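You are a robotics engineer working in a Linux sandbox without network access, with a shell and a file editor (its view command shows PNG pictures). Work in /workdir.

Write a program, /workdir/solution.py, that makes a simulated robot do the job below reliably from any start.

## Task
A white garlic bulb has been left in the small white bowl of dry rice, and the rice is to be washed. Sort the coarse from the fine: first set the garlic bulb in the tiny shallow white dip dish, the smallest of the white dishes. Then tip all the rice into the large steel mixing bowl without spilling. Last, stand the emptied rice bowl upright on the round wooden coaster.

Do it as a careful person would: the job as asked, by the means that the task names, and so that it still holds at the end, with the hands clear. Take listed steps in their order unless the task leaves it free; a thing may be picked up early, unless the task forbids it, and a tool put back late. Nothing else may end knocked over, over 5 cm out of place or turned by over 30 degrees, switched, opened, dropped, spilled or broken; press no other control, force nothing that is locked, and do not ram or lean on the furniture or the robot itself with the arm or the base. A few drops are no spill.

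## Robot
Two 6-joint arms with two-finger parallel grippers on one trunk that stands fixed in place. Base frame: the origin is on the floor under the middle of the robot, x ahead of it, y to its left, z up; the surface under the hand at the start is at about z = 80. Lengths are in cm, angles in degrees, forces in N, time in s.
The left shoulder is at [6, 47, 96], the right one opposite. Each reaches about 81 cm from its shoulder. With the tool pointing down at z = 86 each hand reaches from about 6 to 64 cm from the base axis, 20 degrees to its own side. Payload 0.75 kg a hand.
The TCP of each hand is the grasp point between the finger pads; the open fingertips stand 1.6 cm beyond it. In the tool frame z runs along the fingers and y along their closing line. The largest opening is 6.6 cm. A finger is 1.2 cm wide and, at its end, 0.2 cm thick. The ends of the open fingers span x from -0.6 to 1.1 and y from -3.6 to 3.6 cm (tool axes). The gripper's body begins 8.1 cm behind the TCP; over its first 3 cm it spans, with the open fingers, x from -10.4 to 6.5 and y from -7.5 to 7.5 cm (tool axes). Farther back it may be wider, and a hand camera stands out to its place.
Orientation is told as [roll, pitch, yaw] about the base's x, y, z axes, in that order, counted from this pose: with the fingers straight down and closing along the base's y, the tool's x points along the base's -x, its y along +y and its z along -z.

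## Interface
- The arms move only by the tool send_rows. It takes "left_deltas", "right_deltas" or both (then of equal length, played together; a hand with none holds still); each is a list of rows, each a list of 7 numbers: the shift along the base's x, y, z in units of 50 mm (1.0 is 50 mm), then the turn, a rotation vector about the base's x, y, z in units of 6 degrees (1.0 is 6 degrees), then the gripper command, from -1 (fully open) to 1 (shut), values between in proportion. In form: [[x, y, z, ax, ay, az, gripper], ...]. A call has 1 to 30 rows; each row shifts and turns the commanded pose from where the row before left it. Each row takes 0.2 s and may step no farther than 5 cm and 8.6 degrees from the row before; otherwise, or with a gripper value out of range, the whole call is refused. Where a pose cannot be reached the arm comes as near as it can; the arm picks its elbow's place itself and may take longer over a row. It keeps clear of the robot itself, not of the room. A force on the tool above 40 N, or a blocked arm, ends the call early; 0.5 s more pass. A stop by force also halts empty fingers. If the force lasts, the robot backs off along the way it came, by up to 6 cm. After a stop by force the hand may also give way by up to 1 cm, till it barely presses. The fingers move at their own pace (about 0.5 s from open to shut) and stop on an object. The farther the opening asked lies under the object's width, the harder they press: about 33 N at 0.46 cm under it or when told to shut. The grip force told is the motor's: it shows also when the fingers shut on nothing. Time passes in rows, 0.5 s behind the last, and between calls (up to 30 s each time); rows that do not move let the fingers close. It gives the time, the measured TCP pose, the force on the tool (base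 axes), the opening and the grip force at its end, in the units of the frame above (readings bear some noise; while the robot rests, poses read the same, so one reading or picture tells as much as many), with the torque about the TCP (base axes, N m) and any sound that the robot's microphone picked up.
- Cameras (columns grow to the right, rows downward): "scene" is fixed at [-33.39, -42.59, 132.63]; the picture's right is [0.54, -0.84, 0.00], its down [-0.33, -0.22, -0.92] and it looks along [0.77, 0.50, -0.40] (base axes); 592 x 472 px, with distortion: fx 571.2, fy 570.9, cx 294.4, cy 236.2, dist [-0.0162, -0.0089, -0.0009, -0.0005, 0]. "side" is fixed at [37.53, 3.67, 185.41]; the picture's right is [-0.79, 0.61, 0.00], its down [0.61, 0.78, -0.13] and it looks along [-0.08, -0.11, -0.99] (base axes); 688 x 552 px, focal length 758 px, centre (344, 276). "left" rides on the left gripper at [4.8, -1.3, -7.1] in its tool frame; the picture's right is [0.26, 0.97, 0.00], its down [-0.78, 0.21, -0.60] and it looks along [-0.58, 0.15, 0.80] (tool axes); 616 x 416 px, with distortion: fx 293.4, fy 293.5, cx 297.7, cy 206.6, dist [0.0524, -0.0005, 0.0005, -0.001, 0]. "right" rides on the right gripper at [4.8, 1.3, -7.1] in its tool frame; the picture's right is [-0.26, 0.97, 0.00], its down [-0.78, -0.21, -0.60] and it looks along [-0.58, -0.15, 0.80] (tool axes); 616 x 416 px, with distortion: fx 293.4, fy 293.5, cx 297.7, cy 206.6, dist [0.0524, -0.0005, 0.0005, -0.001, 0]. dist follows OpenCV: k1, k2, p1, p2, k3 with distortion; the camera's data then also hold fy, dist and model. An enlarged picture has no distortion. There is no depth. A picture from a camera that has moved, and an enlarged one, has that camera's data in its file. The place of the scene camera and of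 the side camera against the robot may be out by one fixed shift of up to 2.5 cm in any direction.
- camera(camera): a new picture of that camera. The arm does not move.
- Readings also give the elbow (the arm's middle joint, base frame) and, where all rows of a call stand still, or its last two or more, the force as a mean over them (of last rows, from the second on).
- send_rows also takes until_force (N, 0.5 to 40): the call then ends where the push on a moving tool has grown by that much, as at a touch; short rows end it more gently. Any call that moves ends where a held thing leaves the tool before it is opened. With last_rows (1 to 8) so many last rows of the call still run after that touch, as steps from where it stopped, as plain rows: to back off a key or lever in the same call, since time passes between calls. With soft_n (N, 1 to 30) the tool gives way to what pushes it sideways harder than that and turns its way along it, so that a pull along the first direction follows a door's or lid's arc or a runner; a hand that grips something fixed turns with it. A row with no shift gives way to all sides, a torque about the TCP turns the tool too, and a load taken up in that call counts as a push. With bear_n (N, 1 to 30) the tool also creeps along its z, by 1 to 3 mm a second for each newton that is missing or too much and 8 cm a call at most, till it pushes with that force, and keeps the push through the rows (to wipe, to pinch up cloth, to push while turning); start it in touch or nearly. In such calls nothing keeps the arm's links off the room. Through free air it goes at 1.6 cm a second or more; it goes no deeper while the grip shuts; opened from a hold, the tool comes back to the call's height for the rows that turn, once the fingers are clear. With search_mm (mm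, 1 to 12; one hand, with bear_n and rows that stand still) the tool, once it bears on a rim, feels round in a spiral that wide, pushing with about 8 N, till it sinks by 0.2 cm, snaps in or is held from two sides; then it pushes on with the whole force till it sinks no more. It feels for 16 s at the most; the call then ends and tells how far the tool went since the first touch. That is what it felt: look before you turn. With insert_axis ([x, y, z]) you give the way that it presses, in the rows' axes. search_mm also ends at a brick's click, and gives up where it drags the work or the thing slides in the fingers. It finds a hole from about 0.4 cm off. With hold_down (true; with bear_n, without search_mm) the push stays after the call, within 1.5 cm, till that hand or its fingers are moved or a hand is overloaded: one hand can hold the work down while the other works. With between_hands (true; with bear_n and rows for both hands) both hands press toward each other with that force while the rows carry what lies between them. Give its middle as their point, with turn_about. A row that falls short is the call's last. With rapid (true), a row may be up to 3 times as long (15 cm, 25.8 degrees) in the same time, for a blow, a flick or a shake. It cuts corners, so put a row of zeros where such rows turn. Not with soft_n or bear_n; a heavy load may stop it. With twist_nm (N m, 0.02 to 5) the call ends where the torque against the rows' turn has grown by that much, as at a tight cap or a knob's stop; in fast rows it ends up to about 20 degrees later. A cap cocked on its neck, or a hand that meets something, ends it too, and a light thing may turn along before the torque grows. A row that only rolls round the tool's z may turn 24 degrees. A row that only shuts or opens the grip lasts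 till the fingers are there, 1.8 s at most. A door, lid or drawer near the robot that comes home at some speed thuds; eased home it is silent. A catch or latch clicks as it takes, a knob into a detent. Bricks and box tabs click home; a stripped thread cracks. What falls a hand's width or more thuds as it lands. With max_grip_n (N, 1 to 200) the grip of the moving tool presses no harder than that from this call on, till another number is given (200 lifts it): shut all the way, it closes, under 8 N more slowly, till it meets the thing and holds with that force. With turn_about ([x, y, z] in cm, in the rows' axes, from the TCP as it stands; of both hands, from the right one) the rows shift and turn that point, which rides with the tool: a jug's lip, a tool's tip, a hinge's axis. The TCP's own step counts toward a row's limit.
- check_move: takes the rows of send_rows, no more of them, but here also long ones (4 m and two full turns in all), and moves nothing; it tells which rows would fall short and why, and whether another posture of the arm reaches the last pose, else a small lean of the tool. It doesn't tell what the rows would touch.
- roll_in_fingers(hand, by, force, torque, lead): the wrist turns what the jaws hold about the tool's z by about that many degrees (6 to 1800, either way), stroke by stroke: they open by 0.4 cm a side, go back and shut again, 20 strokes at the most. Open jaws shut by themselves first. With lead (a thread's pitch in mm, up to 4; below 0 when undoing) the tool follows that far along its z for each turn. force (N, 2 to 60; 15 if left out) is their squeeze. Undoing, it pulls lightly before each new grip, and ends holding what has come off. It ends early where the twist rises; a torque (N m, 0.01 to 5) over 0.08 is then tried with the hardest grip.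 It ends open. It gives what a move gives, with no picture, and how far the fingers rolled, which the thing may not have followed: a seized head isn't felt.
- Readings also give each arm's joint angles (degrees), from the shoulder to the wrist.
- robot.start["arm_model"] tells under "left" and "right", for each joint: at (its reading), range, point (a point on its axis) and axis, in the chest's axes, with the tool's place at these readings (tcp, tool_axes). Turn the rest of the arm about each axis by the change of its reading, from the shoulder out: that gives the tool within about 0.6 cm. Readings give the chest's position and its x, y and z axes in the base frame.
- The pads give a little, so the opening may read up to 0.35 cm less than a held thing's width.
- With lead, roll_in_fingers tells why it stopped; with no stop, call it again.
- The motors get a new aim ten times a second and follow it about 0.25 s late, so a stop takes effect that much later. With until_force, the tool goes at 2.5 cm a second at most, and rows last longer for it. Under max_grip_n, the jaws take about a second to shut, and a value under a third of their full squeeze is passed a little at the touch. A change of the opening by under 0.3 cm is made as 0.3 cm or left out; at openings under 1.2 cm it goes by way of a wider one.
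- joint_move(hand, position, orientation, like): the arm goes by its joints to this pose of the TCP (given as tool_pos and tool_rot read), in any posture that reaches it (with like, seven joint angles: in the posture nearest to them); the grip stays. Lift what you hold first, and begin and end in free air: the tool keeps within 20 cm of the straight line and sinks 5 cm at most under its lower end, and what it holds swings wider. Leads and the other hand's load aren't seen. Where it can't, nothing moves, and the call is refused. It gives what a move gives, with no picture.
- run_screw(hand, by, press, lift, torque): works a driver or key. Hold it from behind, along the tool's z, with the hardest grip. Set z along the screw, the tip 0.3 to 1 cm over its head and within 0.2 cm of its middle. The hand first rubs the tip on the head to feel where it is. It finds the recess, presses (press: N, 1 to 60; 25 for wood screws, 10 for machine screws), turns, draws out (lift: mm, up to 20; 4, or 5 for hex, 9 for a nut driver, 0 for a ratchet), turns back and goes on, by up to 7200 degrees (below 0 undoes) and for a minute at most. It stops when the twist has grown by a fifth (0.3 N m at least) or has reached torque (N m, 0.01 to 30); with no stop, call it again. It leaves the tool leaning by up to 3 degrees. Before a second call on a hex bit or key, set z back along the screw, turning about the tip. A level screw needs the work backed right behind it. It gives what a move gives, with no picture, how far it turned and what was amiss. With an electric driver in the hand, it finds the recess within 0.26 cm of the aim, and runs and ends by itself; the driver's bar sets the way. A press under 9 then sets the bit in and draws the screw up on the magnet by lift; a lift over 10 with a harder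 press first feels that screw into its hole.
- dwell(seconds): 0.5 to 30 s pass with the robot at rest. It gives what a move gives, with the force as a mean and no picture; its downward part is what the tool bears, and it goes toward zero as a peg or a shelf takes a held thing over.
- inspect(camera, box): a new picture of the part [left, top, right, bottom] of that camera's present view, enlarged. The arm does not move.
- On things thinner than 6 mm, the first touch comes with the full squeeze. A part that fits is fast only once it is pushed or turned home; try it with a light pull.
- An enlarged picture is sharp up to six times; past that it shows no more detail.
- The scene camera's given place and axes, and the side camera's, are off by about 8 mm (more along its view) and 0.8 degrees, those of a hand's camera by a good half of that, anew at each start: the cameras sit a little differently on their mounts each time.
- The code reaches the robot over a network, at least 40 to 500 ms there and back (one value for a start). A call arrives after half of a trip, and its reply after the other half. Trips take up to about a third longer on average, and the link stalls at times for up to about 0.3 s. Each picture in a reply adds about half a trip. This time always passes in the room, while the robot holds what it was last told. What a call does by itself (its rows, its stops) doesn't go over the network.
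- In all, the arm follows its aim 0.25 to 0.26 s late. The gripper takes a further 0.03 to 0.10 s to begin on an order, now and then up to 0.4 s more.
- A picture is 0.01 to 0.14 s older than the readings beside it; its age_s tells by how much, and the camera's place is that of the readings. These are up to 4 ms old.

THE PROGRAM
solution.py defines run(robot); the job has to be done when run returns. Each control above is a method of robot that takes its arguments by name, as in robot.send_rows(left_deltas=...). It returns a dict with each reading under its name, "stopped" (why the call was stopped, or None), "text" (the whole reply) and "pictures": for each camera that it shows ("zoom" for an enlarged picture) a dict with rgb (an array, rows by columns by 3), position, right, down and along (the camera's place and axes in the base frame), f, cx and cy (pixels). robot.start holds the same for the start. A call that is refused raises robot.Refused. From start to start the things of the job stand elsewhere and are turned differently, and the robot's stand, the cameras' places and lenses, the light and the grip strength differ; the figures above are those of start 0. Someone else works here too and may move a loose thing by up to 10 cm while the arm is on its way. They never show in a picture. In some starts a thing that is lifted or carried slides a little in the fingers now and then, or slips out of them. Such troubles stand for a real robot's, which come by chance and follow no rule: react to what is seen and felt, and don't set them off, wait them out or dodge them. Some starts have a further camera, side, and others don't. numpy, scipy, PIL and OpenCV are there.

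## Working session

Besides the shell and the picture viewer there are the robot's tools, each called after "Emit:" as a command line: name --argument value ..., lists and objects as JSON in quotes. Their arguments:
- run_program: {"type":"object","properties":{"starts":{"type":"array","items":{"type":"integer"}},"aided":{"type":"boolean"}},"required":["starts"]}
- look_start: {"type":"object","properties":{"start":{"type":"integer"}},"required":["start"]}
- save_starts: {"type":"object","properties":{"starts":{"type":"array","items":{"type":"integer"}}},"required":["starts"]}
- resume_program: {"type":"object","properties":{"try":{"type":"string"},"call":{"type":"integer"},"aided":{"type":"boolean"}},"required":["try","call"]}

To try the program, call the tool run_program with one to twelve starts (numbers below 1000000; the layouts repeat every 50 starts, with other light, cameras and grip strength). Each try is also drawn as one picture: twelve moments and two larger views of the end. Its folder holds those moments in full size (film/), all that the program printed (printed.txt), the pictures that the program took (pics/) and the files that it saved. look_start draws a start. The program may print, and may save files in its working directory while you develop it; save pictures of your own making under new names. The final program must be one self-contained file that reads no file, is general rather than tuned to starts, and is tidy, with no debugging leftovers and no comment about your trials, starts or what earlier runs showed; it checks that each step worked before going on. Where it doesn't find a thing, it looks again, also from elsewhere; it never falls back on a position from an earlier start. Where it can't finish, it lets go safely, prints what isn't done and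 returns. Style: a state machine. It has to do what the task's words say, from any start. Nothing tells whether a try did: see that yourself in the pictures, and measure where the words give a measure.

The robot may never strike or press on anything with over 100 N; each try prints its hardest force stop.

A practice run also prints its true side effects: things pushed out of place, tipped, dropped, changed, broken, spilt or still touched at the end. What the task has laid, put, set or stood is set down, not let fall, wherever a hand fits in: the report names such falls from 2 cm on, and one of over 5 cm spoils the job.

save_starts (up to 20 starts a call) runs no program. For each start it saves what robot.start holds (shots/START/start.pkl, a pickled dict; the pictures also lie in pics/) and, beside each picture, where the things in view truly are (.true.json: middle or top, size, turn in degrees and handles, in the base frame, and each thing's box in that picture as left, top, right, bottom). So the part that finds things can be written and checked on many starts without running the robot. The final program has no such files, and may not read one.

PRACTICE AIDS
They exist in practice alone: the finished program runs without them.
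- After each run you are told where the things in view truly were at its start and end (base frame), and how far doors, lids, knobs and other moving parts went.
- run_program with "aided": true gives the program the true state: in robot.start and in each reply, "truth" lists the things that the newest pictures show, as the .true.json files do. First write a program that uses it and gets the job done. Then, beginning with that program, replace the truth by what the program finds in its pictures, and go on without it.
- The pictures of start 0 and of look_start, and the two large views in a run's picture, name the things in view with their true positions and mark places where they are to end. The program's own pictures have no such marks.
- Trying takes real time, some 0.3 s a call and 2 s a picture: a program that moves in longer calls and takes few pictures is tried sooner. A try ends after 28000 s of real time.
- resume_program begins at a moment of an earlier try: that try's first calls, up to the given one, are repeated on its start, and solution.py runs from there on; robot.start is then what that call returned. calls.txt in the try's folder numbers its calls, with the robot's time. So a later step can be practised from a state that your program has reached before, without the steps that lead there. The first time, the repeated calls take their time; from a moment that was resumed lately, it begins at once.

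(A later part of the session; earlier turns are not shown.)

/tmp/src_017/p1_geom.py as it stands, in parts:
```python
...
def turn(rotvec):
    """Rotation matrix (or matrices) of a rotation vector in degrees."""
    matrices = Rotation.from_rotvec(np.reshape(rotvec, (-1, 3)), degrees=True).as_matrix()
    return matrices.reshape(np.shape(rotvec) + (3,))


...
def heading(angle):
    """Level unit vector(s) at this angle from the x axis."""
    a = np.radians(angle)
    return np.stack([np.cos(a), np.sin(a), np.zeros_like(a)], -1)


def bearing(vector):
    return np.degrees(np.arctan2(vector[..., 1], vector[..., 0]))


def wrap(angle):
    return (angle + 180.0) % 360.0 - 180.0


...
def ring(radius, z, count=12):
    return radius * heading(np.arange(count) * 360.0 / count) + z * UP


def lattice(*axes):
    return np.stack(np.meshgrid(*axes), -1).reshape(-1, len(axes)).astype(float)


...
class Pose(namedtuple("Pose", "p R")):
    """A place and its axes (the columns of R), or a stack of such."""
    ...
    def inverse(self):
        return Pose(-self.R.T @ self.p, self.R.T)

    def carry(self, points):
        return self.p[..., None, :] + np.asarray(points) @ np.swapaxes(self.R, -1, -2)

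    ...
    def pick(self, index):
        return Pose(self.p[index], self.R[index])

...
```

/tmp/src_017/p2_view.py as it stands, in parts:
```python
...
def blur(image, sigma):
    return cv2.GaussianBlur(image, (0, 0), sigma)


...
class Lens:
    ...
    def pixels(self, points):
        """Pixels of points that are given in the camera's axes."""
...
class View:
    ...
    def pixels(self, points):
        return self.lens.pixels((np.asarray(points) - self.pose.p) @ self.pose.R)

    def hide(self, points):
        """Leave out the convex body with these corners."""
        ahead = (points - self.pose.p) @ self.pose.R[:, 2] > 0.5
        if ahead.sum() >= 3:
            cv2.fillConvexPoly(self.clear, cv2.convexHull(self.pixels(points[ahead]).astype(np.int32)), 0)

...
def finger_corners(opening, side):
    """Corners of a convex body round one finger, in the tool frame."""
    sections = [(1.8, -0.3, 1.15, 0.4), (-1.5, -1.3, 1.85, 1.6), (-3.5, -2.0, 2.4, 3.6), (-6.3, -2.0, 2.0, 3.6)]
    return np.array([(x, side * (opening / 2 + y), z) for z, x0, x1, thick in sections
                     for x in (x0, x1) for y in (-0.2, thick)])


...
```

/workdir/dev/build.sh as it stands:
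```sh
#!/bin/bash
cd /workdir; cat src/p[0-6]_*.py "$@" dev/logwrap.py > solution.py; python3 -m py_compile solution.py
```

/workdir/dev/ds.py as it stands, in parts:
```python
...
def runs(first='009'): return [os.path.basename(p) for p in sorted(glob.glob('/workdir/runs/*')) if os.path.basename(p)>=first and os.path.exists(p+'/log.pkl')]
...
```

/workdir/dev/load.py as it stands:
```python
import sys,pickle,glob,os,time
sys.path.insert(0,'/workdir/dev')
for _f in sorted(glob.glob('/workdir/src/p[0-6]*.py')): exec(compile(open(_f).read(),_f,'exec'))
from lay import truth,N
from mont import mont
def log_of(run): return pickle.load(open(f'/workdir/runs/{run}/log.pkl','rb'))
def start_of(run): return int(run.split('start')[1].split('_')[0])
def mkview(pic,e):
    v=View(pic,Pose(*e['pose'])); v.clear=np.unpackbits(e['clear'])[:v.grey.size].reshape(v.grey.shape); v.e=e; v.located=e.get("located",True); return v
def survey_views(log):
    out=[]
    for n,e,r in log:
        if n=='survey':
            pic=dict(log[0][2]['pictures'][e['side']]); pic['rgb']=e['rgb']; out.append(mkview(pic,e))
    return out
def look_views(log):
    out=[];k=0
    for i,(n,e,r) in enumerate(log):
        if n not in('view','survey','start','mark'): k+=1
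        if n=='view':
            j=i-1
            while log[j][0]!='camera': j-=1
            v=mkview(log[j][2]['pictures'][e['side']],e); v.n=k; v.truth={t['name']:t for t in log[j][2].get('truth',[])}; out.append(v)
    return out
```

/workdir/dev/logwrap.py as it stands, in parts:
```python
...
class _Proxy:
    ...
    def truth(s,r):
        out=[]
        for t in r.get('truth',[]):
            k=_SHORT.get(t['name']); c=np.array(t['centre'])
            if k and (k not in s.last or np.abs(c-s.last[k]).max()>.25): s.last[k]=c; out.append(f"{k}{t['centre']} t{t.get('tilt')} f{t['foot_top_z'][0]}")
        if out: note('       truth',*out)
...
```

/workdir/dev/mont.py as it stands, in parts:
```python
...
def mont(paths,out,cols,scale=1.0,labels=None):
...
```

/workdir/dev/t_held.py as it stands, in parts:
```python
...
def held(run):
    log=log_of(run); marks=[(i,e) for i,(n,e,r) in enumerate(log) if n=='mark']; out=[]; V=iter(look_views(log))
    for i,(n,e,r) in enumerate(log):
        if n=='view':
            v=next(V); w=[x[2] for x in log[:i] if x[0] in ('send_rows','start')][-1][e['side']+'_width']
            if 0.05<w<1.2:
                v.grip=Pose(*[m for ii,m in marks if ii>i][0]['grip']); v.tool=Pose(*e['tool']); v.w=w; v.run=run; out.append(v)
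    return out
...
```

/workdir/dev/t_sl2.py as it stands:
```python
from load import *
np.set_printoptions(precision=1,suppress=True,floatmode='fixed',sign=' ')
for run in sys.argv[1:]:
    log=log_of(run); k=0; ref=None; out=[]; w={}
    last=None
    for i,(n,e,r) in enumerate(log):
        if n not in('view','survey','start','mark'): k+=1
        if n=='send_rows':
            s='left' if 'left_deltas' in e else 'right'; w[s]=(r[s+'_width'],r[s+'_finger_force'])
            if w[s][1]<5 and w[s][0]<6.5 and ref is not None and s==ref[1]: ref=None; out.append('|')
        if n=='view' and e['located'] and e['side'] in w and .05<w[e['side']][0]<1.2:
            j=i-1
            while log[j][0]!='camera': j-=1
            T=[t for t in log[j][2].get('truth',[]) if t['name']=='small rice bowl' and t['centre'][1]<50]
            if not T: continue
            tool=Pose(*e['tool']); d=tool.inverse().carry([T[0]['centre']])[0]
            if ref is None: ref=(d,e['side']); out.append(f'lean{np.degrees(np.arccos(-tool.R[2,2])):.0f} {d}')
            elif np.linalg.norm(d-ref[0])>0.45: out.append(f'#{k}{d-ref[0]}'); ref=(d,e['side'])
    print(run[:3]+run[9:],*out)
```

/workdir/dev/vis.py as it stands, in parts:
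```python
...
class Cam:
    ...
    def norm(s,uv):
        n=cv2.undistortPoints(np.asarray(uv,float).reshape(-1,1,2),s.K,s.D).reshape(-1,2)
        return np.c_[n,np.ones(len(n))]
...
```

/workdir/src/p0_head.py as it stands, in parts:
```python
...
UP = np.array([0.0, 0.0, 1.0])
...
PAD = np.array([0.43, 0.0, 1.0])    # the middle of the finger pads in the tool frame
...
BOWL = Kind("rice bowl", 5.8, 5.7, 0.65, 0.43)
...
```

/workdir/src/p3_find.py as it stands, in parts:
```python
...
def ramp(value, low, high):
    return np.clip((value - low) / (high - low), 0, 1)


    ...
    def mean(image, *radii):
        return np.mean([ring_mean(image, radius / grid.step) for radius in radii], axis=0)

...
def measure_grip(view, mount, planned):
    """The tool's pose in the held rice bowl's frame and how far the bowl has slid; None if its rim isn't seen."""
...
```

```bash
cd /workdir/dev; cat t_held.py; cat > t_g4.py <<'E'
from t_held import *
def data(first='014'):
    D=[]
    for run in runs(first):
        for v in held(run):
            if not v.located or 'small rice bowl' not in v.truth or v.truth['small rice bowl']['centre'][1]>50: continue
            v.t=v.truth['small rice bowl']; v.clear[:]=1; v.run=run
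            for side in (1,-1): v.hide(v.tool.carry(finger_corners(v.w,side)))
            D.append(v)
    return D
def draw(v,g,col):
    b=v.tool@g.inverse()
    for p in v.pixels(b.carry(ring(BOWL.radius-.05,BOWL.height-.15,144))):
        if np.abs(p).max()<2000: cv2.circle(v.im,(int(p[0]),int(p[1])),1,col,-1)
if __name__=='__main__':
    D=data(); ims=[];lab=[];R=[]
    for v in D:
        r=measure_grip(v,Pose(*v.e['mount']),v.grip)
        if r is None: print(v.run,v.n,'none'); continue
        g,s=r; b=v.tool@g.inverse()
        e=np.r_[b.inverse().carry([v.t['centre']])[0]-[0,0,2.85],np.degrees(np.arccos(b.R[2,2]))-v.t['tilt'],s]; R.append(e)
        if abs(e[2])>.5 or abs(e[3])>7 or abs(e[1])>1:
            print(v.run,v.n,e.round(1)); v.im=v.rgb[...,::-1].astype(np.uint8).copy(); draw(v,v.grip,(0,255,0)); draw(v,g,(0,0,255)); ims.append(v.im); lab.append(f'{v.run} {v.n}')
    R=np.array(R); print(len(R),np.sqrt((R**2).mean(0)).round(2))
    mont(ims[:12],'/tmp/m.png',3,1.0,lab)
E
python3 t_g4.py
```

```text
from ds import *
def held(run):
    log=log_of(run); marks=[(i,e) for i,(n,e,r) in enumerate(log) if n=='mark']; out=[]; V=iter(look_views(log))
    for i,(n,e,r) in enumerate(log):
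        if n=='view':
            v=next(V); w=[x[2] for x in log[:i] if x[0] in ('send_rows','start')][-1][e['side']+'_width']
            if 0.05<w<1.2:
                v.grip=Pose(*[m for ii,m in marks if ii>i][0]['grip']); v.tool=Pose(*e['tool']); v.w=w; v.run=run; out.append(v)
    return out
if __name__=='__main__':
    ims=[];lab=[]
    for a in sys.argv[1:]:
        run,ks=a.split(':'); H=held(run)
        for k in ks.split(','):
            v=H[int(k)]; im=v.rgb[...,::-1].astype(np.uint8).copy(); b=v.tool@v.grip.inverse()
            for P,c in ((ring(5.8,5.7,120),(0,0,255)),(ring(5.3,3.3,60),(255,0,0))):
                P=b.carry(P); P=P[(P-v.pose.p)@v.pose.R[:,2]>1]
                for q in v.pixels(P): cv2.circle(im,tuple(int(x) for x in q),1,c,-1)
            ims.append(im); lab.append(f"{run[:3]}_{run[9:]} {v.n} lean {np.degrees(np.arcsin(v.grip.R[1,2])):.0f}")
    mont(ims,'/tmp/m.png',3,0.8,lab)
014_start4 72 [ 0.1 -0.8 -0.5  0.5 -0.2]
016_start16 75 [-0.5  0.1 -0.6 -2.4  1.4]
017_start23 87 [-0.2  0.5  0.9  7.8  0.6]
017_start6 170 [ 1.2 -0.7  0.7 -0.5 -0.4]
017_start9 75 [ 0.6 -0.1 -0.8  5.3 -0.3]
018_start23 58 [-0.   0.7 -0.8  5.2 -0.1]
018_start23 60 [-0.4  0.6  2.1  6.1  1.6]
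018_start23 63 [-0.2  1.1 -0.5  2.   0. ]
018_start23 108 [-0.3  1.1 -0.4 -1.3  0.6]
018_start23 110 [-0.2  1.1 -0.5  2.1  0.7]
018_start23 112 [-0.5  1.  -0.6 -1.2  1. ]
018_start4 61 [-0.2 -0.1 -0.8  4.1 -0.5]
018_start44 76 [ 0.3  0.  -0.6  3.2 -0.2]
018_start44 78 [ 0.1  0.1 -0.8 -3.3 -0.2]
018_start45 63 [0.5 0.6 0.6 5.3 0.3]
018_start6 61 [-0.5  0.   2.8  6.6  1.9]
250 [0.36 0.4  0.33 1.86 0.43]
```

View /tmp/m.png

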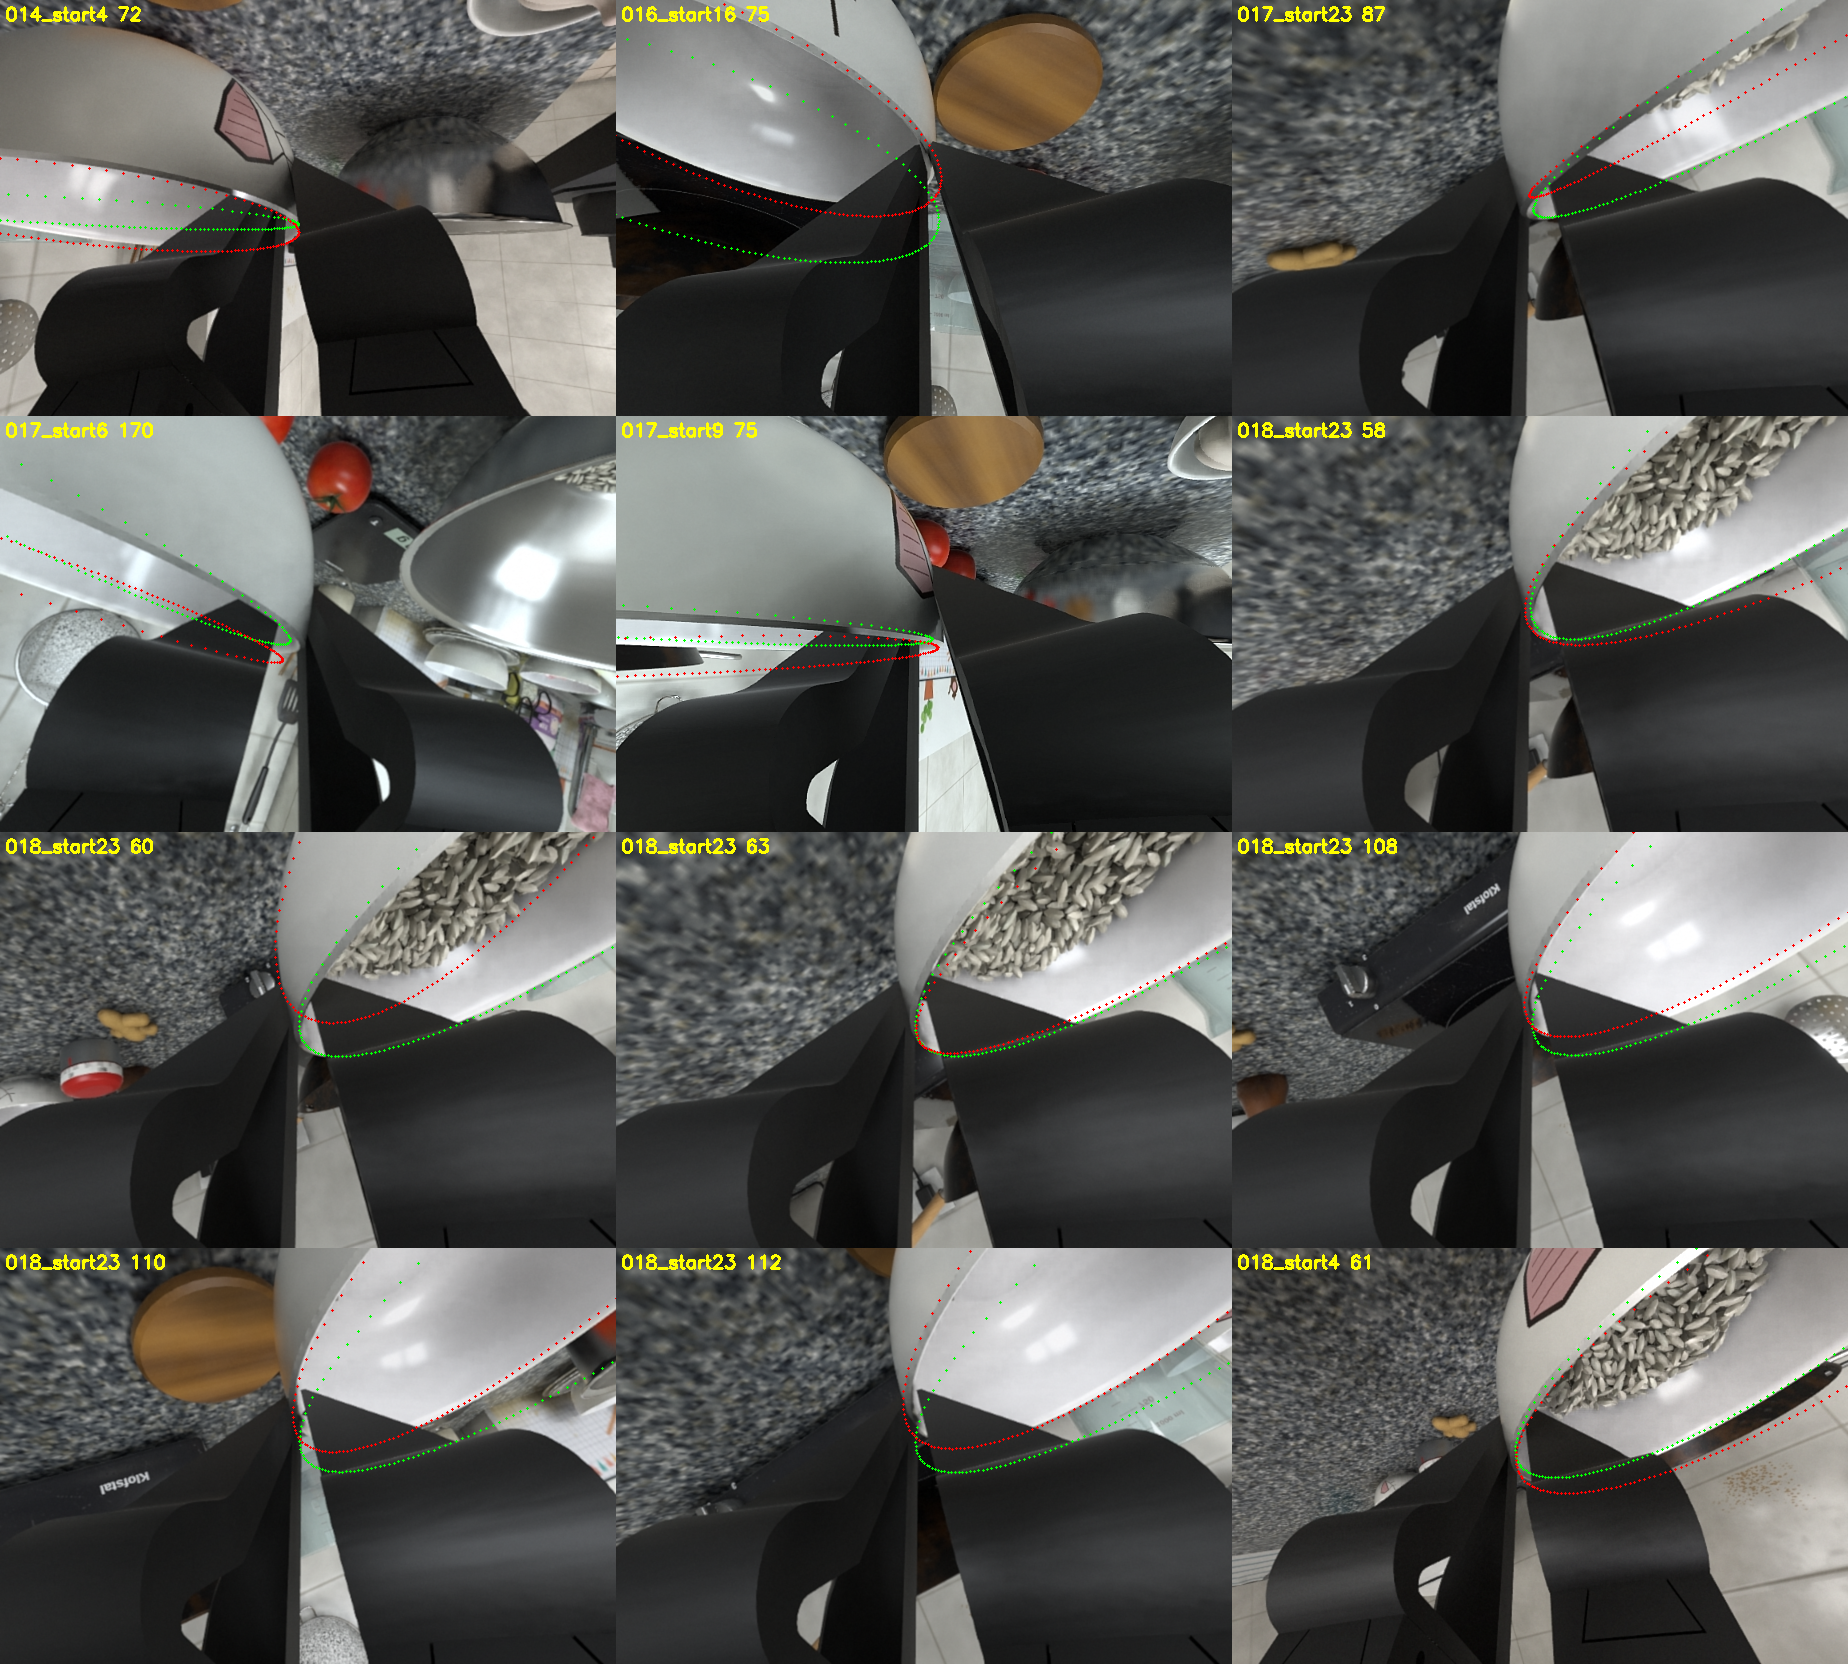

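```bash
cd /workdir; echo 'RIM_LEANS = {25: 0.0}' > /tmp/x.py; dev/build.sh /tmp/x.py; cat dev/prof.py | head -40
```

```text
import sys,json; sys.path.insert(0,'dev')
from base import *
from vis import *
np.set_printoptions(precision=2,suppress=True,linewidth=200)
def load(n):
    p=json.load(open(f'runs/004_start1/pics/{n}_zoom.json')); p['rgb']=cv2.imread(f'runs/004_start1/pics/{n}_zoom.png')[...,::-1].copy(); return Cam(p)
def circ(ctr,r,z,n=720):
    a=np.linspace(0,2*np.pi,n); return np.stack([ctr[0]+r*np.cos(a),ctr[1]+r*np.sin(a),np.full(n,z)],1)
def doit(c,ctr,r,z,rim,sil,extra):
    def f(x):
        uv=c.proj(circ(ctr,r,z,4000))+x; return [np.linalg.norm(uv-p,axis=1).min() for p in rim]
    uv=c.proj(circ(ctr,r,z)); x0=np.array([rim[0][0]-uv[:,0].min(),min(p[1] for p in rim)-uv[:,1].min()])
    x=least_squares(f,x0,diff_step=1e-2).x; print(x,np.array(f(x)))
    d=c.norm(np.array(sil)-x)@c.R.T
    for zz in np.arange(z,79.9,-.4):
        P=c.C+d*((zz-c.C[2])/d[:,2])[:,None]; print(round(zz,1),np.linalg.norm(P[:,:2]-ctr,axis=1).min().round(2),end=' | ')
    print()
    for nm,p in extra.items():
        d=(c.norm(np.array([p])-x)@c.R.T)[0]; t=((np.array(ctr)-c.C[:2])@d[:2])/(d[:2]@d[:2]); P=c.C+t*d; print(nm,'r',np.linalg.norm(P[:2]-ctr).round(2),'z',P[2].round(2))
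from scipy.interpolate import splprep,splev
def dense(p): 
    t,_=splprep(np.array(p).T/1.3,s=0,k=2); return np.array(splev(np.linspace(0,1,200),t)).T
doit(load('001'),(40,-22),5.78,85.68,np.array([(213,102),(240,58),(300,28),(440,7),(600,19),(760,62),(300,200),(450,243),(600,261),(760,251)])/1.3,
 dense([(213,105),(220,172),(240,242),(275,312),(320,365),(376,408),(450,441),(550,457),(640,451),(720,425),(768,394)]),
 {k:np.array(v)/1.3 for k,v in dict(top=(499,114),s1=(476,125),s2=(474,158),s3=(455,173),s4=(420,189),s5=(392,210),r1=(524,125),r2=(528,155),r3=(550,173),r4=(600,190),r5=(640,220),r6=(664,248)).items()})
doit(load('003'),(32.1,-8.3),4.2,82.9,(np.array([(282,905),(330,840),(420,808),(530,795),(650,807),(760,848),(400,1001),(520,1021),(650,1014),(760,970)])-[0,718])/1.3,
 dense(np.array([(282,908),(294,965),(325,1020),(370,1065),(430,1110),(500,1134),(560,1139),(640,1124),(710,1082),(768,1035)])-[0,718]),{})
```

Emit:
run_program --starts '[39,24,25,27]' --aided true

```text
start 39: the program ran to its end; ended at 211 s after 97 calls; force stops 0; side effects: none; picture: runs/019_start39/film.png
truly, at the start (base frame, cm): garlic bulb middle [40.0, -17.0, 83.3], turned -90.0 degrees; dip dish middle [27.6, -5.4, 81.5], turned -79.0 degrees; small rice bowl middle [40.0, -17.0, 82.8], turned -90.0 degrees; steel mixing bowl middle [38.0, 21.0, 86.2], turned -90.0 degrees; round wooden coaster middle [47.0, -5.0, 80.7], turned -90.0 degrees; tomato middle [55.2, 3.8, 82.6]; tomato middle [55.6, 13.7, 82.6]; induction plate heat dial middle [56.4, -31.0, 83.7], turned to 210.0 degrees (shut 210.0, open 0.0)
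truly, at the end (base frame, cm): garlic bulb middle [28.1, -5.0, 83.5], turned -66.0 degrees; dip dish middle [27.6, -5.4, 81.5], turned -79.0 degrees; small rice bowl middle [47.2, -4.3, 84.2], turned -59.0 degrees; steel mixing bowl middle [38.0, 21.0, 86.2], turned -90.0 degrees; round wooden coaster middle [47.0, -5.0, 80.7], turned -90.0 degrees; dial middle [55.0, -56.0, 84.8], turned to 0.0 degrees (shut 0.0, open 355.0); leek middle [51.1, 63.6, 82.9], turned -90.0 degrees; bamboo chopping board middle [40.4, 69.5, 80.9], turned -90.0 degrees; pepper mill's head middle [65.0, -60.0, 94.7], turned to 0.0 degrees (shut 0.0, open 360.0); ginger root middle [53.5, -48.0, 81.1], turned -10.0 degrees; kitchen timer middle [55.0, -56.0, 81.7], turned -100.0 degrees
truly, parts that move: induction plate heat dial turns from 210 (shut) to 0 (open) degrees: 210 at the start, 210 to 210 on the way, 210 at the end; dial turns from 0 (shut) to 355 (open) degrees: 0 at the start, 0 to 0 on the way, 0 at the end; pepper mill's head turns from 0 (shut) to 360 (open) degrees: 0 at the start, 0 to 0 on the way, 0 at the end; kitchen scale tare button slides from 0 (shut) to 2 (open) mm: -0 at the start, -0 to -0 on the way, -0 at the end; top drawer slides from 0 (shut) to 475 (open) mm: 0 at the start, 0 to 0 on the way, 0 at the end
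Done.

start 24: the program ran to its end; ended at 228 s after 94 calls; force stops 0; side effects: none; picture: runs/019_start24/film.png
truly, at the start (base frame, cm): garlic bulb middle [40.0, -22.0, 83.3], turned -90.0 degrees; dip dish middle [33.8, -6.0, 81.5], turned -25.0 degrees; small rice bowl middle [40.0, -22.0, 82.8], turned -90.0 degrees; steel mixing bowl middle [38.0, 16.0, 86.2], turned -90.0 degrees; round wooden coaster middle [47.0, -10.0, 80.7], turned -90.0 degrees; scrap of leek skin middle [24.0, 62.3, 80.1], turned -85.0 degrees; leek middle [51.1, 58.6, 82.9], turned -90.0 degrees; bamboo chopping board middle [40.4, 64.5, 80.9], turned -90.0 degrees
truly, at the end (base frame, cm): garlic bulb middle [34.3, -6.2, 83.4], turned -142.0 degrees; dip dish middle [33.8, -6.2, 81.5], turned -25.0 degrees; small rice bowl middle [47.5, -10.0, 84.2], turned -57.0 degrees; steel mixing bowl middle [38.0, 16.0, 86.2], turned -90.0 degrees; round wooden coaster middle [47.0, -10.0, 80.7], turned -90.0 degrees; bamboo chopping board middle [40.4, 64.5, 80.9], turned -90.0 degrees; leek middle [51.1, 58.6, 82.9], turned -90.0 degrees; dial middle [55.0, -61.0, 84.8], turned to 0.0 degrees (shut 0.0, open 355.0); ginger root middle [53.5, -53.0, 81.1], turned -10.0 degrees; pepper mill's head middle [65.0, -65.0, 94.7], turned to 0.0 degrees (shut 0.0, open 360.0); kitchen timer middle [55.0, -61.0, 81.7], turned -100.0 degrees; induction plate heat dial middle [56.4, -36.0, 83.7], turned to 210.0 degrees (shut 210.0, open 0.0)
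truly, parts that move: induction plate heat dial turns from 210 (shut) to 0 (open) degrees: 210 at the start, 210 to 210 on the way, 210 at the end; pepper mill's head turns from 0 (shut) to 360 (open) degrees: 0 at the start, 0 to 0 on the way, 0 at the end; kitchen scale tare button slides from 0 (shut) to 2 (open) mm: -0 at the start, -0 to -0 on the way, -0 at the end; top drawer slides from 0 (shut) to 475 (open) mm: 0 at the start, 0 to 0 on the way, 0 at the end; second drawer slides from 0 (shut) to 475 (open) mm: 0 at the start, 0 to 0 on the way, 0 at the end; dial turns from 0 (shut) to 355 (open) degrees: 0 at the start, 0 to 0 on the way, 0 at the end; left pan cupboard door turns from 0 (shut) to 108 (open) degrees: 0 at the start, 0 to 0 on the way, 0 at the end
Done.

start 25: the program ran to its end; ended at 222 s after 96 calls; force stops 0; side effects: none; picture: runs/019_start25/film.png
truly, at the start (base frame, cm): garlic bulb middle [45.0, -27.0, 83.3], turned -90.0 degrees; dip dish middle [35.2, -8.1, 81.5], turned -147.0 degrees; small rice bowl middle [45.0, -27.0, 82.8], turned -90.0 degrees; steel mixing bowl middle [38.1, 12.1, 86.2], turned 0.0 degrees; round wooden coaster middle [52.0, -15.0, 80.7], turned -90.0 degrees; scrap of leek skin middle [29.0, 57.3, 80.1], turned -85.0 degrees; bamboo chopping board middle [45.4, 59.5, 80.9], turned -90.0 degrees; leek middle [56.1, 53.6, 82.9], turned -90.0 degrees
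truly, at the end (base frame, cm): garlic bulb middle [35.2, -7.5, 83.4], turned -47.0 degrees; dip dish middle [35.2, -8.1, 81.5], turned -147.0 degrees; small rice bowl middle [51.7, -15.4, 84.2], turned -68.0 degrees; steel mixing bowl middle [38.1, 12.1, 86.2], turned 0.0 degrees; round wooden coaster middle [52.0, -15.0, 80.7], turned -90.0 degrees; bamboo chopping board middle [45.4, 59.5, 80.9], turned -90.0 degrees; leek middle [56.1, 53.6, 82.9], turned -90.0 degrees
truly, parts that move: induction plate heat dial turns from 210 (shut) to 0 (open) degrees: 210 at the start, 210 to 210 on the way, 210 at the end; kitchen scale tare button slides from 0 (shut) to 2 (open) mm: -0 at the start, -0 to -0 on the way, -0 at the end; top drawer slides from 0 (shut) to 475 (open) mm: 0 at the start, 0 to 0 on the way, 0 at the end; left pan cupboard door turns from 0 (shut) to 108 (open) degrees: 0 at the start, 0 to 0 on the way, 0 at the end; second drawer slides from 0 (shut) to 475 (open) mm: 0 at the start, 0 to 0 on the way, 0 at the end
Done.

start 27: the program ran to its end; ended at 295 s after 129 calls; force stops 0; side effects: none; picture: runs/019_start27/film.png
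truly, at the start (base frame, cm): garlic bulb middle [45.0, -22.0, 83.3], turned -90.0 degrees; dip dish middle [38.1, -8.1, 81.5], turned -173.0 degrees; small rice bowl middle [45.0, -22.0, 82.8], turned -90.0 degrees; steel mixing bowl middle [43.0, 16.0, 86.2], turned -90.0 degrees; round wooden coaster middle [52.0, -10.0, 80.7], turned -90.0 degrees; scrap of leek skin middle [29.0, 62.3, 80.1], turned -85.0 degrees; bamboo chopping board middle [45.4, 64.5, 80.9], turned -90.0 degrees; leek middle [56.1, 58.6, 82.9], turned -90.0 degrees
truly, at the end (base frame, cm): garlic bulb middle [38.5, -7.9, 83.4], turned -76.0 degrees; dip dish middle [38.2, -8.2, 81.5], turned -173.0 degrees; small rice bowl middle [52.7, -10.1, 84.2], turned -94.0 degrees; steel mixing bowl middle [43.0, 16.0, 86.2], turned -90.0 degrees; round wooden coaster middle [52.1, -9.9, 80.7], turned -90.0 degrees; bamboo chopping board middle [45.4, 64.5, 80.9], turned -90.0 degrees; leek middle [56.1, 58.6, 82.9], turned -90.0 degrees
truly, parts that move: induction plate heat dial turns from 210 (shut) to 0 (open) degrees: 210 at the start, 210 to 210 on the way, 210 at the end; kitchen scale tare button slides from 0 (shut) to 2 (open) mm: -0 at the start, -0 to -0 on the way, -0 at the end; top drawer slides from 0 (shut) to 475 (open) mm: 0 at the start, 0 to 0 on the way, 0 at the end; second drawer slides from 0 (shut) to 475 (open) mm: 0 at the start, 0 to 0 on the way, 0 at the end
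Done.
```

```bash
cd /workdir; for s in 39 27; do echo "=== $s"; awk '/STATE take_bowl/{p=1} p' runs/019_start$s/notes.txt | grep -E "STATE|measure_grip|truth b|EXC|left the|plan_" | cut -c1-150 | head -48; done; cd dev; python3 t_sl2.py ../runs/019_* 2>&1 | sed 's/^.*_start//' ; python3 t_sl2.py 019_start39 019_start24 019_start25 019_start27
```

```text
=== 39
STATE take_bowl
     plan_grip 6.15 right lean -25.00 [ 34.6  -16.46  85.22]
       truth b[39.8, -16.8, 85.7] t1 f82.7
     measure_grip 0.10
       truth b[36.7, -19.2, 98.7] t1 f95.7
     measure_grip 0.12
STATE pour
       truth b[32.8, 21.8, 99.1] t54 f90.8
       truth b[32.6, 21.5, 99.3] t54 f91.0
     measure_grip 0.66
       truth b[35.8, 17.9, 102.9] t93 f94.6
       truth b[37.9, 15.0, 109.8] t122 f101.4
       truth b[32.7, 21.1, 100.1] t54 f91.8
STATE stand_bowl
       truth b[44.0, -8.0, 99.8] t3 f96.6
     measure_grip 0.29
       truth b[48.8, -13.9, 91.0] t1 f88.0
     measure_grip 0.57
       truth b[46.4, -4.8, 87.8] t3 f84.5
     measure_grip 0.59
       truth b[46.5, -5.0, 86.2] t2 f83.1
       truth b[46.3, -5.0, 85.4] t2 f82.3
       truth b[46.4, -4.9, 85.0] t2 f81.9
       truth b[46.4, -4.9, 84.6] t2 f81.4
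       truth b[46.4, -4.9, 84.3] t2 f81.2
       truth b[47.2, -4.3, 84.2] t0 f81.4
STATE review
STATE finish
=== 27
STATE take_bowl
     plan_grip 3.93 right lean 25.00 [ 46.98 -27.49  85.22]
       truth b[45.6, -22.1, 82.9] t2 f79.9
       truth b[45.5, -22.1, 85.3] t2 f82.3
     measure_grip -0.32
       truth b[41.9, -23.6, 98.7] t2 f95.6
     measure_grip -0.09
STATE pour
       truth b[48.8, 12.3, 98.8] t54 f90.9
       truth b[48.5, 12.2, 98.9] t54 f91.0
     measure_grip 0.05
       truth b[45.6, 11.5, 102.3] t94 f94.4
       truth b[42.7, 12.0, 109.6] t124 f101.5
       truth b[48.2, 11.8, 99.5] t55 f91.7
STATE stand_bowl
       truth b[49.3, -12.6, 98.9] t4 f95.4
     measure_grip 0.03
       truth b[42.1, -6.3, 91.5] t4 f88.1
     measure_grip -0.09
       truth b[52.1, -10.2, 87.5] t5 f83.9
     measure_grip 0.10
       truth b[52.2, -10.1, 86.1] t6 f82.6
       truth b[52.2, -10.1, 85.2] t6 f81.7
       truth b[52.1, -10.1, 84.8] t6 f81.3
       truth b[52.2, -10.1, 84.5] t6 f81.0
       truth b[52.7, -9.9, 84.5] t6 f80.9
       truth b[53.0, -9.8, 84.2] t0 f81.4
STATE review
STATE take_bowl
     plan_grip 4.21 right lean 25.00 [ 55.06 -15.24  86.62]
       truth b[53.4, -9.7, 84.2] t0 f81.4
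       truth b[53.5, -9.8, 86.5] t1 f83.6
     measure_grip -0.06
       truth b[50.3, -12.0, 98.6] t1 f95.7
     measure_grip 0.03
STATE stand_bowl
       truth b[48.7, -12.7, 98.5] t1 f95.5
     measure_grip -0.04
       truth b[41.7, -7.9, 91.7] t1 f88.8
     measure_grip 0.05
       truth b[52.1, -10.4, 87.1] t4 f83.8
     measure_grip 0.05
       truth b[52.3, -10.4, 86.1] t4 f82.9
       truth b[52.1, -10.2, 85.2] t3 f82.1
       truth b[52.2, -10.2, 84.9] t4 f81.7
       truth b[52.1, -10.3, 84.5] t4 f81.3
       truth b[52.4, -10.2, 84.4] t4 f81.1
       truth b[52.7, -10.1, 84.2] t0 f81.4
24 lean28 [ 1.2  4.7  3.0] |
25 lean28 [ 1.5 -5.3  3.5] |
27 lean27 [ 1.2  5.1  3.3] | lean27 [ 1.3  5.1  3.2] |
39 lean28 [ 1.8 -4.6  2.9] #76[ 0.1  0.1  0.5] |
01939 lean28 [ 1.8 -4.6  2.9] #76[ 0.1  0.1  0.5] |
01924 lean28 [ 1.2  4.7  3.0] |
01925 lean28 [ 1.5 -5.3  3.5] |
01927 lean27 [ 1.2  5.1  3.3] | lean27 [ 1.3  5.1  3.2] |
```

```bash
cd /workdir; python3 dev/prof.py 2>&1 | tail -30; awk '/STATE stand_bowl/{p=1} p' runs/019_start27/notes.txt | head -60 | cut -c1-170
```

```text
[104.79 -32.22] [2.26 0.94 1.8  1.56 0.73 3.66 3.28 2.98 2.93 1.68]
85.7 5.84 | 85.3 5.8 | 84.9 5.75 | 84.5 5.67 | 84.1 5.57 | 83.7 5.45 | 83.3 5.31 | 82.9 5.14 | 82.5 4.94 | 82.1 4.7 | 81.7 4.4 | 81.3 4.03 | 80.9 3.57 | 80.5 2.93 | 80.1 2.17 | 
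top r 0.59 z 85.83
s1 r 0.99 z 85.56
s2 r 0.99 z 84.89
s3 r 1.32 z 84.55
s4 r 1.93 z 84.16
s5 r 2.42 z 83.68
r1 r 0.13 z 85.66
r2 r 0.02 z 85.07
r3 r 0.4 z 84.77
r4 r 1.31 z 84.55
r5 r 2.06 z 84.06
r6 r 2.52 z 83.57
[117.72 -37.88] [0.23 1.48 1.81 0.14 0.79 2.26 1.44 0.78 0.37 3.51]
82.9 4.21 | 82.5 4.16 | 82.1 4.06 | 81.7 3.88 | 81.3 3.63 | 80.9 3.28 | 80.5 2.9 | 80.1 2.49 | 
STATE stand_bowl
  #73 177.80 r 19 [51.52, -17.29, 100.81] [10.1, -30.5, 27.8] F [-0.7, 0.8, -12.5] w 0.36 33.40  err [ 0.  -0.1  0.6] 0.7 sag [0.2 0.1 1.3]
       truth b[49.3, -12.6, 98.9] t4 f95.4
     measure_grip 0.03
  #74 look r True tool [ 51.55 -17.83 101.28] shift [ 0.03 -0.54  0.47] tilt [ 3.13  1.69 -3.17]
  #75 182.20 r 13 [44.23, -10.85, 93.49] [10.1, -30.7, 28.0] F [4.1, 0.9, 5.6] w 0.36 33.10  err [-0.3 -0.3  0.3] 0.3 sag [0.6 0.1 1. ]
       truth b[42.1, -6.3, 91.5] t4 f88.1
     measure_grip -0.09
  #76 look r True tool [ 44.37 -11.52  93.83] shift [ 0.14 -0.67  0.34] tilt [ 2.72  2.12 -3.85]
     sight coaster [ 51.6 -10.4  80. ]
  #77 187.10 r 16 [54.16, -14.7, 89.3] [10.9, -31.3, 28.4] F [-18.3, -9.6, -2.1] w 0.36 33.10  err [-0.1 -0.1 -0.4] 0.2 sag [0.7 0.1 1.4]
       truth b[52.1, -10.2, 87.5] t5 f83.9
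     measure_grip 0.10
  #78 look r True tool [ 54.4  -15.48  89.75] shift [ 0.24 -0.78  0.45] tilt [ 3.04  1.7  -3.87]
  #79 190.10 r 6 [54.15, -14.48, 88.32] [7.4, -32.2, 30.0] F [3.4, 2.1, 4.3] w 0.36 33.10  err [ 0.1 -0.   0.1] 0.4 sag [0.7 0.2 1.3]
       truth b[52.2, -10.1, 86.1] t6 f82.6
  #80 192.10 r 6 [54.1, -14.53, 87.41] [7.0, -31.9, 29.8] F [3.5, 1.0, 5.4] w 0.36 32.90  err [ 0.  -0.1  0. ] 0.3 sag [0.7 0.2 1.3]
       truth b[52.2, -10.1, 85.2] t6 f81.7
  #81 194.20 r 6 [54.02, -14.46, 86.99] [6.9, -32.1, 29.9] F [3.1, 2.2, 5.0] w 0.36 32.90  err [-0.1  0.   0. ] 0.1 sag [0.7 0.2 1.3]
       truth b[52.1, -10.1, 84.8] t6 f81.3
  #82 196.20 r 6 [54.07, -14.46, 86.67] [7.0, -32.4, 29.6] F [2.6, 0.8, 6.1] w 0.36 33.50  err [-0.   0.   0.1] 0.4 sag [0.7 0.2 1.3]
       truth b[52.2, -10.1, 84.5] t6 f81.0
  #83 198.20 r 6 [54.2, -14.41, 86.63] [7.0, -32.9, 29.6] F [-10.0, -5.7, 5.9] w 0.36 33.00  err [0.1 0.1 0.5] 0.8 sag [0.7 0.2 1.3]
  #84 200.60 r 7 [54.41, -14.38, 86.56] [7.1, -33.2, 29.0] F [-13.9, -8.3, 4.0] w 0.36 33.20  err [0.3 0.1 0.8] 1.4 sag [0.7 0.2 1.3]
       truth b[52.7, -9.9, 84.5] t6 f80.9
  #85 202.40 r 5 [54.48, -14.4, 86.54] [7.1, -33.2, 28.7] F [-10.9, -8.3, 1.0] w 0.36 33.20  err [ 0.1 -0.  -0. ] 0.3 sag [0.7 0.2 1.3]
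     set_down [0.39 0.07 0.27]
  #86 204.10 r 3 [54.52, -14.37, 86.58] [7.0, -33.3, 28.7] F [-12.4, -8.2, 0.8] w 3.16 0.10 
       truth b[53.0, -9.8, 84.2] t0 f81.4
  #87 206.70 r 9 [53.14, -15.53, 89.67] [7.2, -33.6, 28.2] F [16.2, 11.1, -5.5] w 3.16 0.00  err [0.2 0.2 0.1] 0.5 sag [0.4 0.1 1.2]
  #88 209.30 r 9 [49.47, -18.83, 97.16] [6.7, -33.7, 28.8] F [15.4, 9.4, -1.5] w 3.16 0.00  err [0.  0.2 0.6] 0.5 sag [ 0.3 -0.1  0.6]
  #89 211.20 r 3 [49.38, -18.9, 97.11] [6.7, -33.4, 28.9] F [9.6, 7.2, -3.7] w 6.57 0.10 
STATE review
  #90 215.00 r 15 [36.46, -9.55, 100.39] [-3.0, 1.5, 53.7] F [-8.3, -11.9, -5.0] w 6.57 0.10  err [ 0.1 -0.  -0.2] 0.4 sag [0.2 0.1 0.7]
  #91 look r True tool [ 36.15  -9.89 100.68] shift [-0.31 -0.34  0.29] tilt [ 2.01  1.92 -2.74]
     sight dip dish [38.17 -8.39 80.  ]
     garlic_in dip dish [38.5 -8.  80. ]
  #92 218.40 r 8 [47.57, -13.49, 100.59] [-2.8, -11.9, 42.4] F [-16.8, -13.4, -5.7] w 6.57 0.20  err [-0.1 -0.  -0.1] 0.4 sag [0.3 0.  0.9]
  #93 look r True tool [ 47.42 -13.88 100.91] shift [-0.15 -0.39  0.32] tilt [ 2.7   1.79 -2.7 ]
     sight rice bowl [53.07 -9.98 81.4 ]
     rice_area rice bowl 0.20
STATE take_bowl
     plan_grip 4.21 right lean 25.00 [ 55.06 -15.24  86.62]
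  #94 220.90 r 3 [47.75, -13.37, 100.75] [-2.8, -12.2, 42.5] F [-19.0, -14.0, -7.1] w 3.16 0.10 
  #95 224.20 r 12 [51.35, -18.8, 96.82] [9.8, -25.6, 18.5] F [14.6, 9.1, -0.1] w 3.16 0.00  err [ 0.  -0.2  0.1] 0.2 sag [0.4 0.2 0.7]
  #96 look r True tool [ 51.43 -19.37  97.23] shift [ 0.08 -0.57  0.41] tilt [ 3.1   1.64 -3.44]
  #97 227.40 r 8 [52.59, -16.9, 91.89] [9.4, -25.3, 19.5] F [-15.4, -10.4, -0.6] w 3.16 0.00  err [-0.1 -0.  -0.3] 0.2 sag [0.5 0.2 1. ]
  #98 look r True tool [ 52.69 -17.56  92.27] shift [ 0.1  -0.66  0.38] tilt [ 2.99  1.57 -3.69]
  #99 231.10 r 11 [54.25, -15.48, 88.23] [9.4, -24.7, 19.8] F [-16.2, -9.7, 1.5] w 3.16 0.10  err [-0.  -0.2 -0. ] 0.4 sag [0.6 0.3 1.1]
  #100 233.70 r 8 [54.83, -14.52, 86.21] [9.4, -24.7, 19.9] F [-16.4, -11.7, 2.6] w 3.16 0.00  err [-0.2  0.  -0. ] 0.4 sag [0.7 0.2 1.1]
  #101 235.30 r 3 [54.92, -14.45, 86.21] [9.5, -24.9, 19.9] F [-14.1, -9.3, 2.4] w 1.27 0.00 
  #102 237.10 r 3 [54.98, -14.37, 86.25] [9.6, -25.3, 19.8] F [-2.7, -1.4, 3.7] w 0.36 32.80 
       truth b[53.4, -9.7, 84.2] t0 f81.4
  #103 240.00 r 10 [55.11, -14.5, 88.58] [9.6, -24.8, 19.7] F [-0.7, -0.4, -11.9] w 0.36 33.10  err [ 0.1  0.1 -0.7] 0.2 sag [0.6 0.2 1.7]
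       truth b[53.5, -9.8, 86.5] t1 f83.6
     measure_grip -0.06
  #104 look r True tool [ 55.29 -15.17  88.93] shift [ 0.18 -0.67  0.35] tilt [ 2.86  1.73 -3.81]
  #105 244.70 r 15 [52.09, -16.84, 100.62] [9.4, -25.4, 20.0] F [-0.1, 0.7, -11.2] w 0.36 33.40  err [0.3 0.2 0.3] 0.3 sag [0.3 0.2 1.5]
       truth b[50.3, -12.0, 98.6] t1 f95.7
     measure_grip 0.03
```

```bash
cd /workdir/dev; cat > t_g5.py <<'E'
from t_g4 import *
from multiprocessing import Pool
def mg(view, mount, planned, ws=1.0, dr=4.0, wd=0.002, wp=0.0005, wn=0.3, far=0.7, nearw=70, R=5.82, zc=5.55, signed=False, cd=4, ring_r=5.75, ring_z=5.55, wsl=0.0):
    camera, pad = planned @ mount, planned.carry([PAD])[0]
    rim = ring(ring_r, ring_z, 144)
    near = np.abs(wrap(bearing(rim) - bearing(camera.p))) < nearw
    dy, dx = np.gradient(blur(view.light, 1.5) - blur(view.light, 5.0))
    slopes = np.pad(blur(np.dstack([dx, dy]) / np.sqrt(dx * dx + dy * dy + 0.006 ** 2)[..., None], 1.0),
                    [(1, 1), (1, 1), (0, 0)])
    inside, clear = np.pad(np.ones_like(view.clear), 1), np.pad(view.clear, 1)
    def trace(points):
        uv = view.lens.pixels((points - camera.p) @ camera.R)
        across = (np.roll(uv, -1, 1) - np.roll(uv, 1, 1))[..., ::-1] * [1, -1]
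        across /= np.linalg.norm(across, axis=-1, keepdims=True) + 1e-9
        cells = tuple(np.moveaxis(np.clip(np.rint(uv[..., ::-1]) + 1, 0, np.array(clear.shape) - 1).astype(int), -1, 0))
        return cells,(slopes[cells] * across).sum(-1)
    best, steps = np.array([0.8, 0.0, 0.0]), np.array([0.07, 1.5, 1.5])
    for counts in ((17, cd, 13), (4, 4, 4)):
        trials = best + steps * lattice(*(np.arange(-n, n + 1) for n in counts))
        slide, droop, pivot = trials.T
        axes = turn(np.outer(-droop - dr * slide, [0, 1, 0]) + np.outer(pivot, planned.R[:, 1]))
        bowls = Pose(pad, axes) @ Pose(-pad - np.outer(slide, UP), np.eye(3))
        cells,e=trace(bowls.carry(rim))
        over_rim = ((camera.p - bowls.p) * axes[..., 2]).sum(-1) - BOWL.height
        weights = np.where(near, inside[cells], far * clear[cells] * ramp(over_rim, 0.2, 0.8)[:, None])
        edges = (weights * e).reshape(len(trials), -1, 6).sum(-1)
        s1=np.abs(edges).sum(-1) / (weights.sum(-1) + 5)
        c=bowls.p+zc*axes[...,2]; v=camera.p-c; D=np.linalg.norm(v,axis=-1,keepdims=True); v/=D
        e1=np.cross(v,axes[...,2]); e1/=np.linalg.norm(e1,axis=-1,keepdims=True); e2=np.cross(v,e1)
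        h=heading(np.arange(0,360,5.))
        P=(c+v*R*R/D)[:,None]+(R*np.sqrt(1-(R/D)**2))[:,None]*(h[:,:1]*e1[:,None]+h[:,1:2]*e2[:,None])
        z=((P-bowls.p[:,None])*axes[:,None,:,2]).sum(-1)
        cells,e=trace(P); w2=clear[cells]*(z<5.4)*(z>0.5)
        edges=(w2*e).reshape(len(trials),-1,3).sum(-1)
        s2=(np.abs(edges).sum(-1) if not signed else signed*edges.sum(-1))/(w2.sum(-1)+2)
        unlikely = wn * np.minimum(slide, 0) ** 2 + wd * droop ** 2 + wp * pivot ** 2 + wsl*np.abs(slide)
        scores = s1 + ws*s2 - unlikely
        k=scores.argmax(); best, steps = trials[k], steps / 3
    return bowls.pick(k).inverse() @ planned, best, s1[k], s2[k], P[k][w2[k]>0]
def one(a):
    v=D[a[0]]; g,x,s,s2,P=mg(v,Pose(*v.e['mount']),v.grip,**a[1]); b=v.tool@g.inverse()
    return np.r_[b.inverse().carry([v.t['centre']])[0]-[0,0,2.85],np.degrees(np.arccos(b.R[2,2]))-v.t['tilt'],x,s,s2]
def ev(kw,show=False):
    with Pool(2) as p: R=np.array(p.map(one,[(i,kw) for i in range(len(D))]))
    print(kw,len(R),'rms',np.sqrt((R[:,:4]**2).mean(0)).round(2),'max',np.abs(R[:,:4]).max(0).round(1),'minscore',R[:,7].min().round(2),'s2',np.percentile(R[:,8],[0,10,50]).round(2),flush=True)
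    if show:
        ims=[];lab=[]
        for v,r in zip(D,R):
            if abs(r[2])>.55 or abs(r[3])>5 or abs(r[1])>1.:
                print('   ',v.run,v.n,r.round(1))
                g,x,s,s2,P=mg(v,Pose(*v.e['mount']),v.grip,**kw); v.im=v.rgb[...,::-1].astype(np.uint8).copy(); draw(v,v.grip,(0,255,0)); draw(v,g,(0,0,255))
                for p in v.pixels((v.tool@v.grip.inverse()).carry(P)): cv2.circle(v.im,(int(p[0]),int(p[1])),2,(255,0,0),-1)
                ims.append(v.im); lab.append(f'{v.run} {v.n}')
        mont(ims[:12],'/tmp/m.png',3,.8,lab)
    return R
D=data()
if __name__=='__main__':
    for a in sys.argv[1:]: ev(eval(f'dict({a.rstrip("!")})'),a.endswith('!'))
E
time python3 t_g5.py 'ws=0' 'ws=0.5!' 'ws=1'
```

```text
{'ws': 0} 275 rms [0.36 0.4  0.32 1.87] max [1.2 1.1 2.8 7.8] minscore 0.5 s2 [0.05 0.16 0.4 ]
{'ws': 0.5} 275 rms [0.35 0.41 0.26 2.31] max [1.2 1.1 0.8 7.5] minscore 0.43 s2 [0.17 0.45 0.6 ]
    014_start9 73 [ 0.3 -0.2  0.2  5.1  0.3  1.   4.   0.7  0.4]
    015_start9 71 [ 0.3 -0.4  0.2  5.5  0.2  0.   4.5  0.6  0.7]
    017_start14 101 [ 0.3 -0.2  0.6  6.8  0.1  4.   6.   0.6  0.5]
    017_start22 61 [0.2 0.2 0.6 2.4 0.4 0.  5.  0.6 0.7]
    017_start22 78 [0.  0.2 0.5 5.  0.3 2.  4.5 0.7 0.5]
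    017_start23 87 [-0.2  0.6  0.6  7.5  0.6 -1.   9.   0.5  0.7]
    017_start23 89 [-0.1  0.6  0.5  6.6  0.6  0.5  7.5  0.5  0.7]
    017_start46 107 [ 0.4 -0.   0.8  4.2  0.2  1.   6.   0.6  0.4]
    017_start46 115 [ 0.4  0.   0.7 -3.1  0.3  2.   6.5  0.6  0.5]
    017_start6 168 [ 0.5  0.1  0.6  5.3 -0.4  6.  10.5  0.6  0.7]
    017_start6 170 [ 1.2 -0.5  0.8 -2.5  0.  -4.5  0.5  0.6  0.7]
    017_start9 77 [ 0.2 -0.3  0.7  7.5  0.4  2.5  8.   0.6  0.5]
    018_start23 63 [-0.2  1.  -0.6  1.7 -0.   0.   1.5  0.6  0.5]
    018_start23 110 [-0.2  1.1 -0.5  2.1  0.7  2.   1.5  0.6  0.4]
    018_start23 112 [-0.5  1.1 -0.6 -1.3  1.  -2.   1.5  0.6  0.6]
    018_start45 63 [0.5 0.6 0.6 5.  0.3 2.5 4.5 0.6 0.5]
    018_start45 65 [0.4 0.5 0.6 3.7 0.3 1.  3.5 0.5 0.6]
{'ws': 1} 275 rms [0.35 0.42 0.33 2.58] max [1.2 1.3 1.9 9.2] minscore 0.33 s2 [0.31 0.52 0.65]
real	1m58.532s
user	3m31.188s
sys	0m12.467s
```

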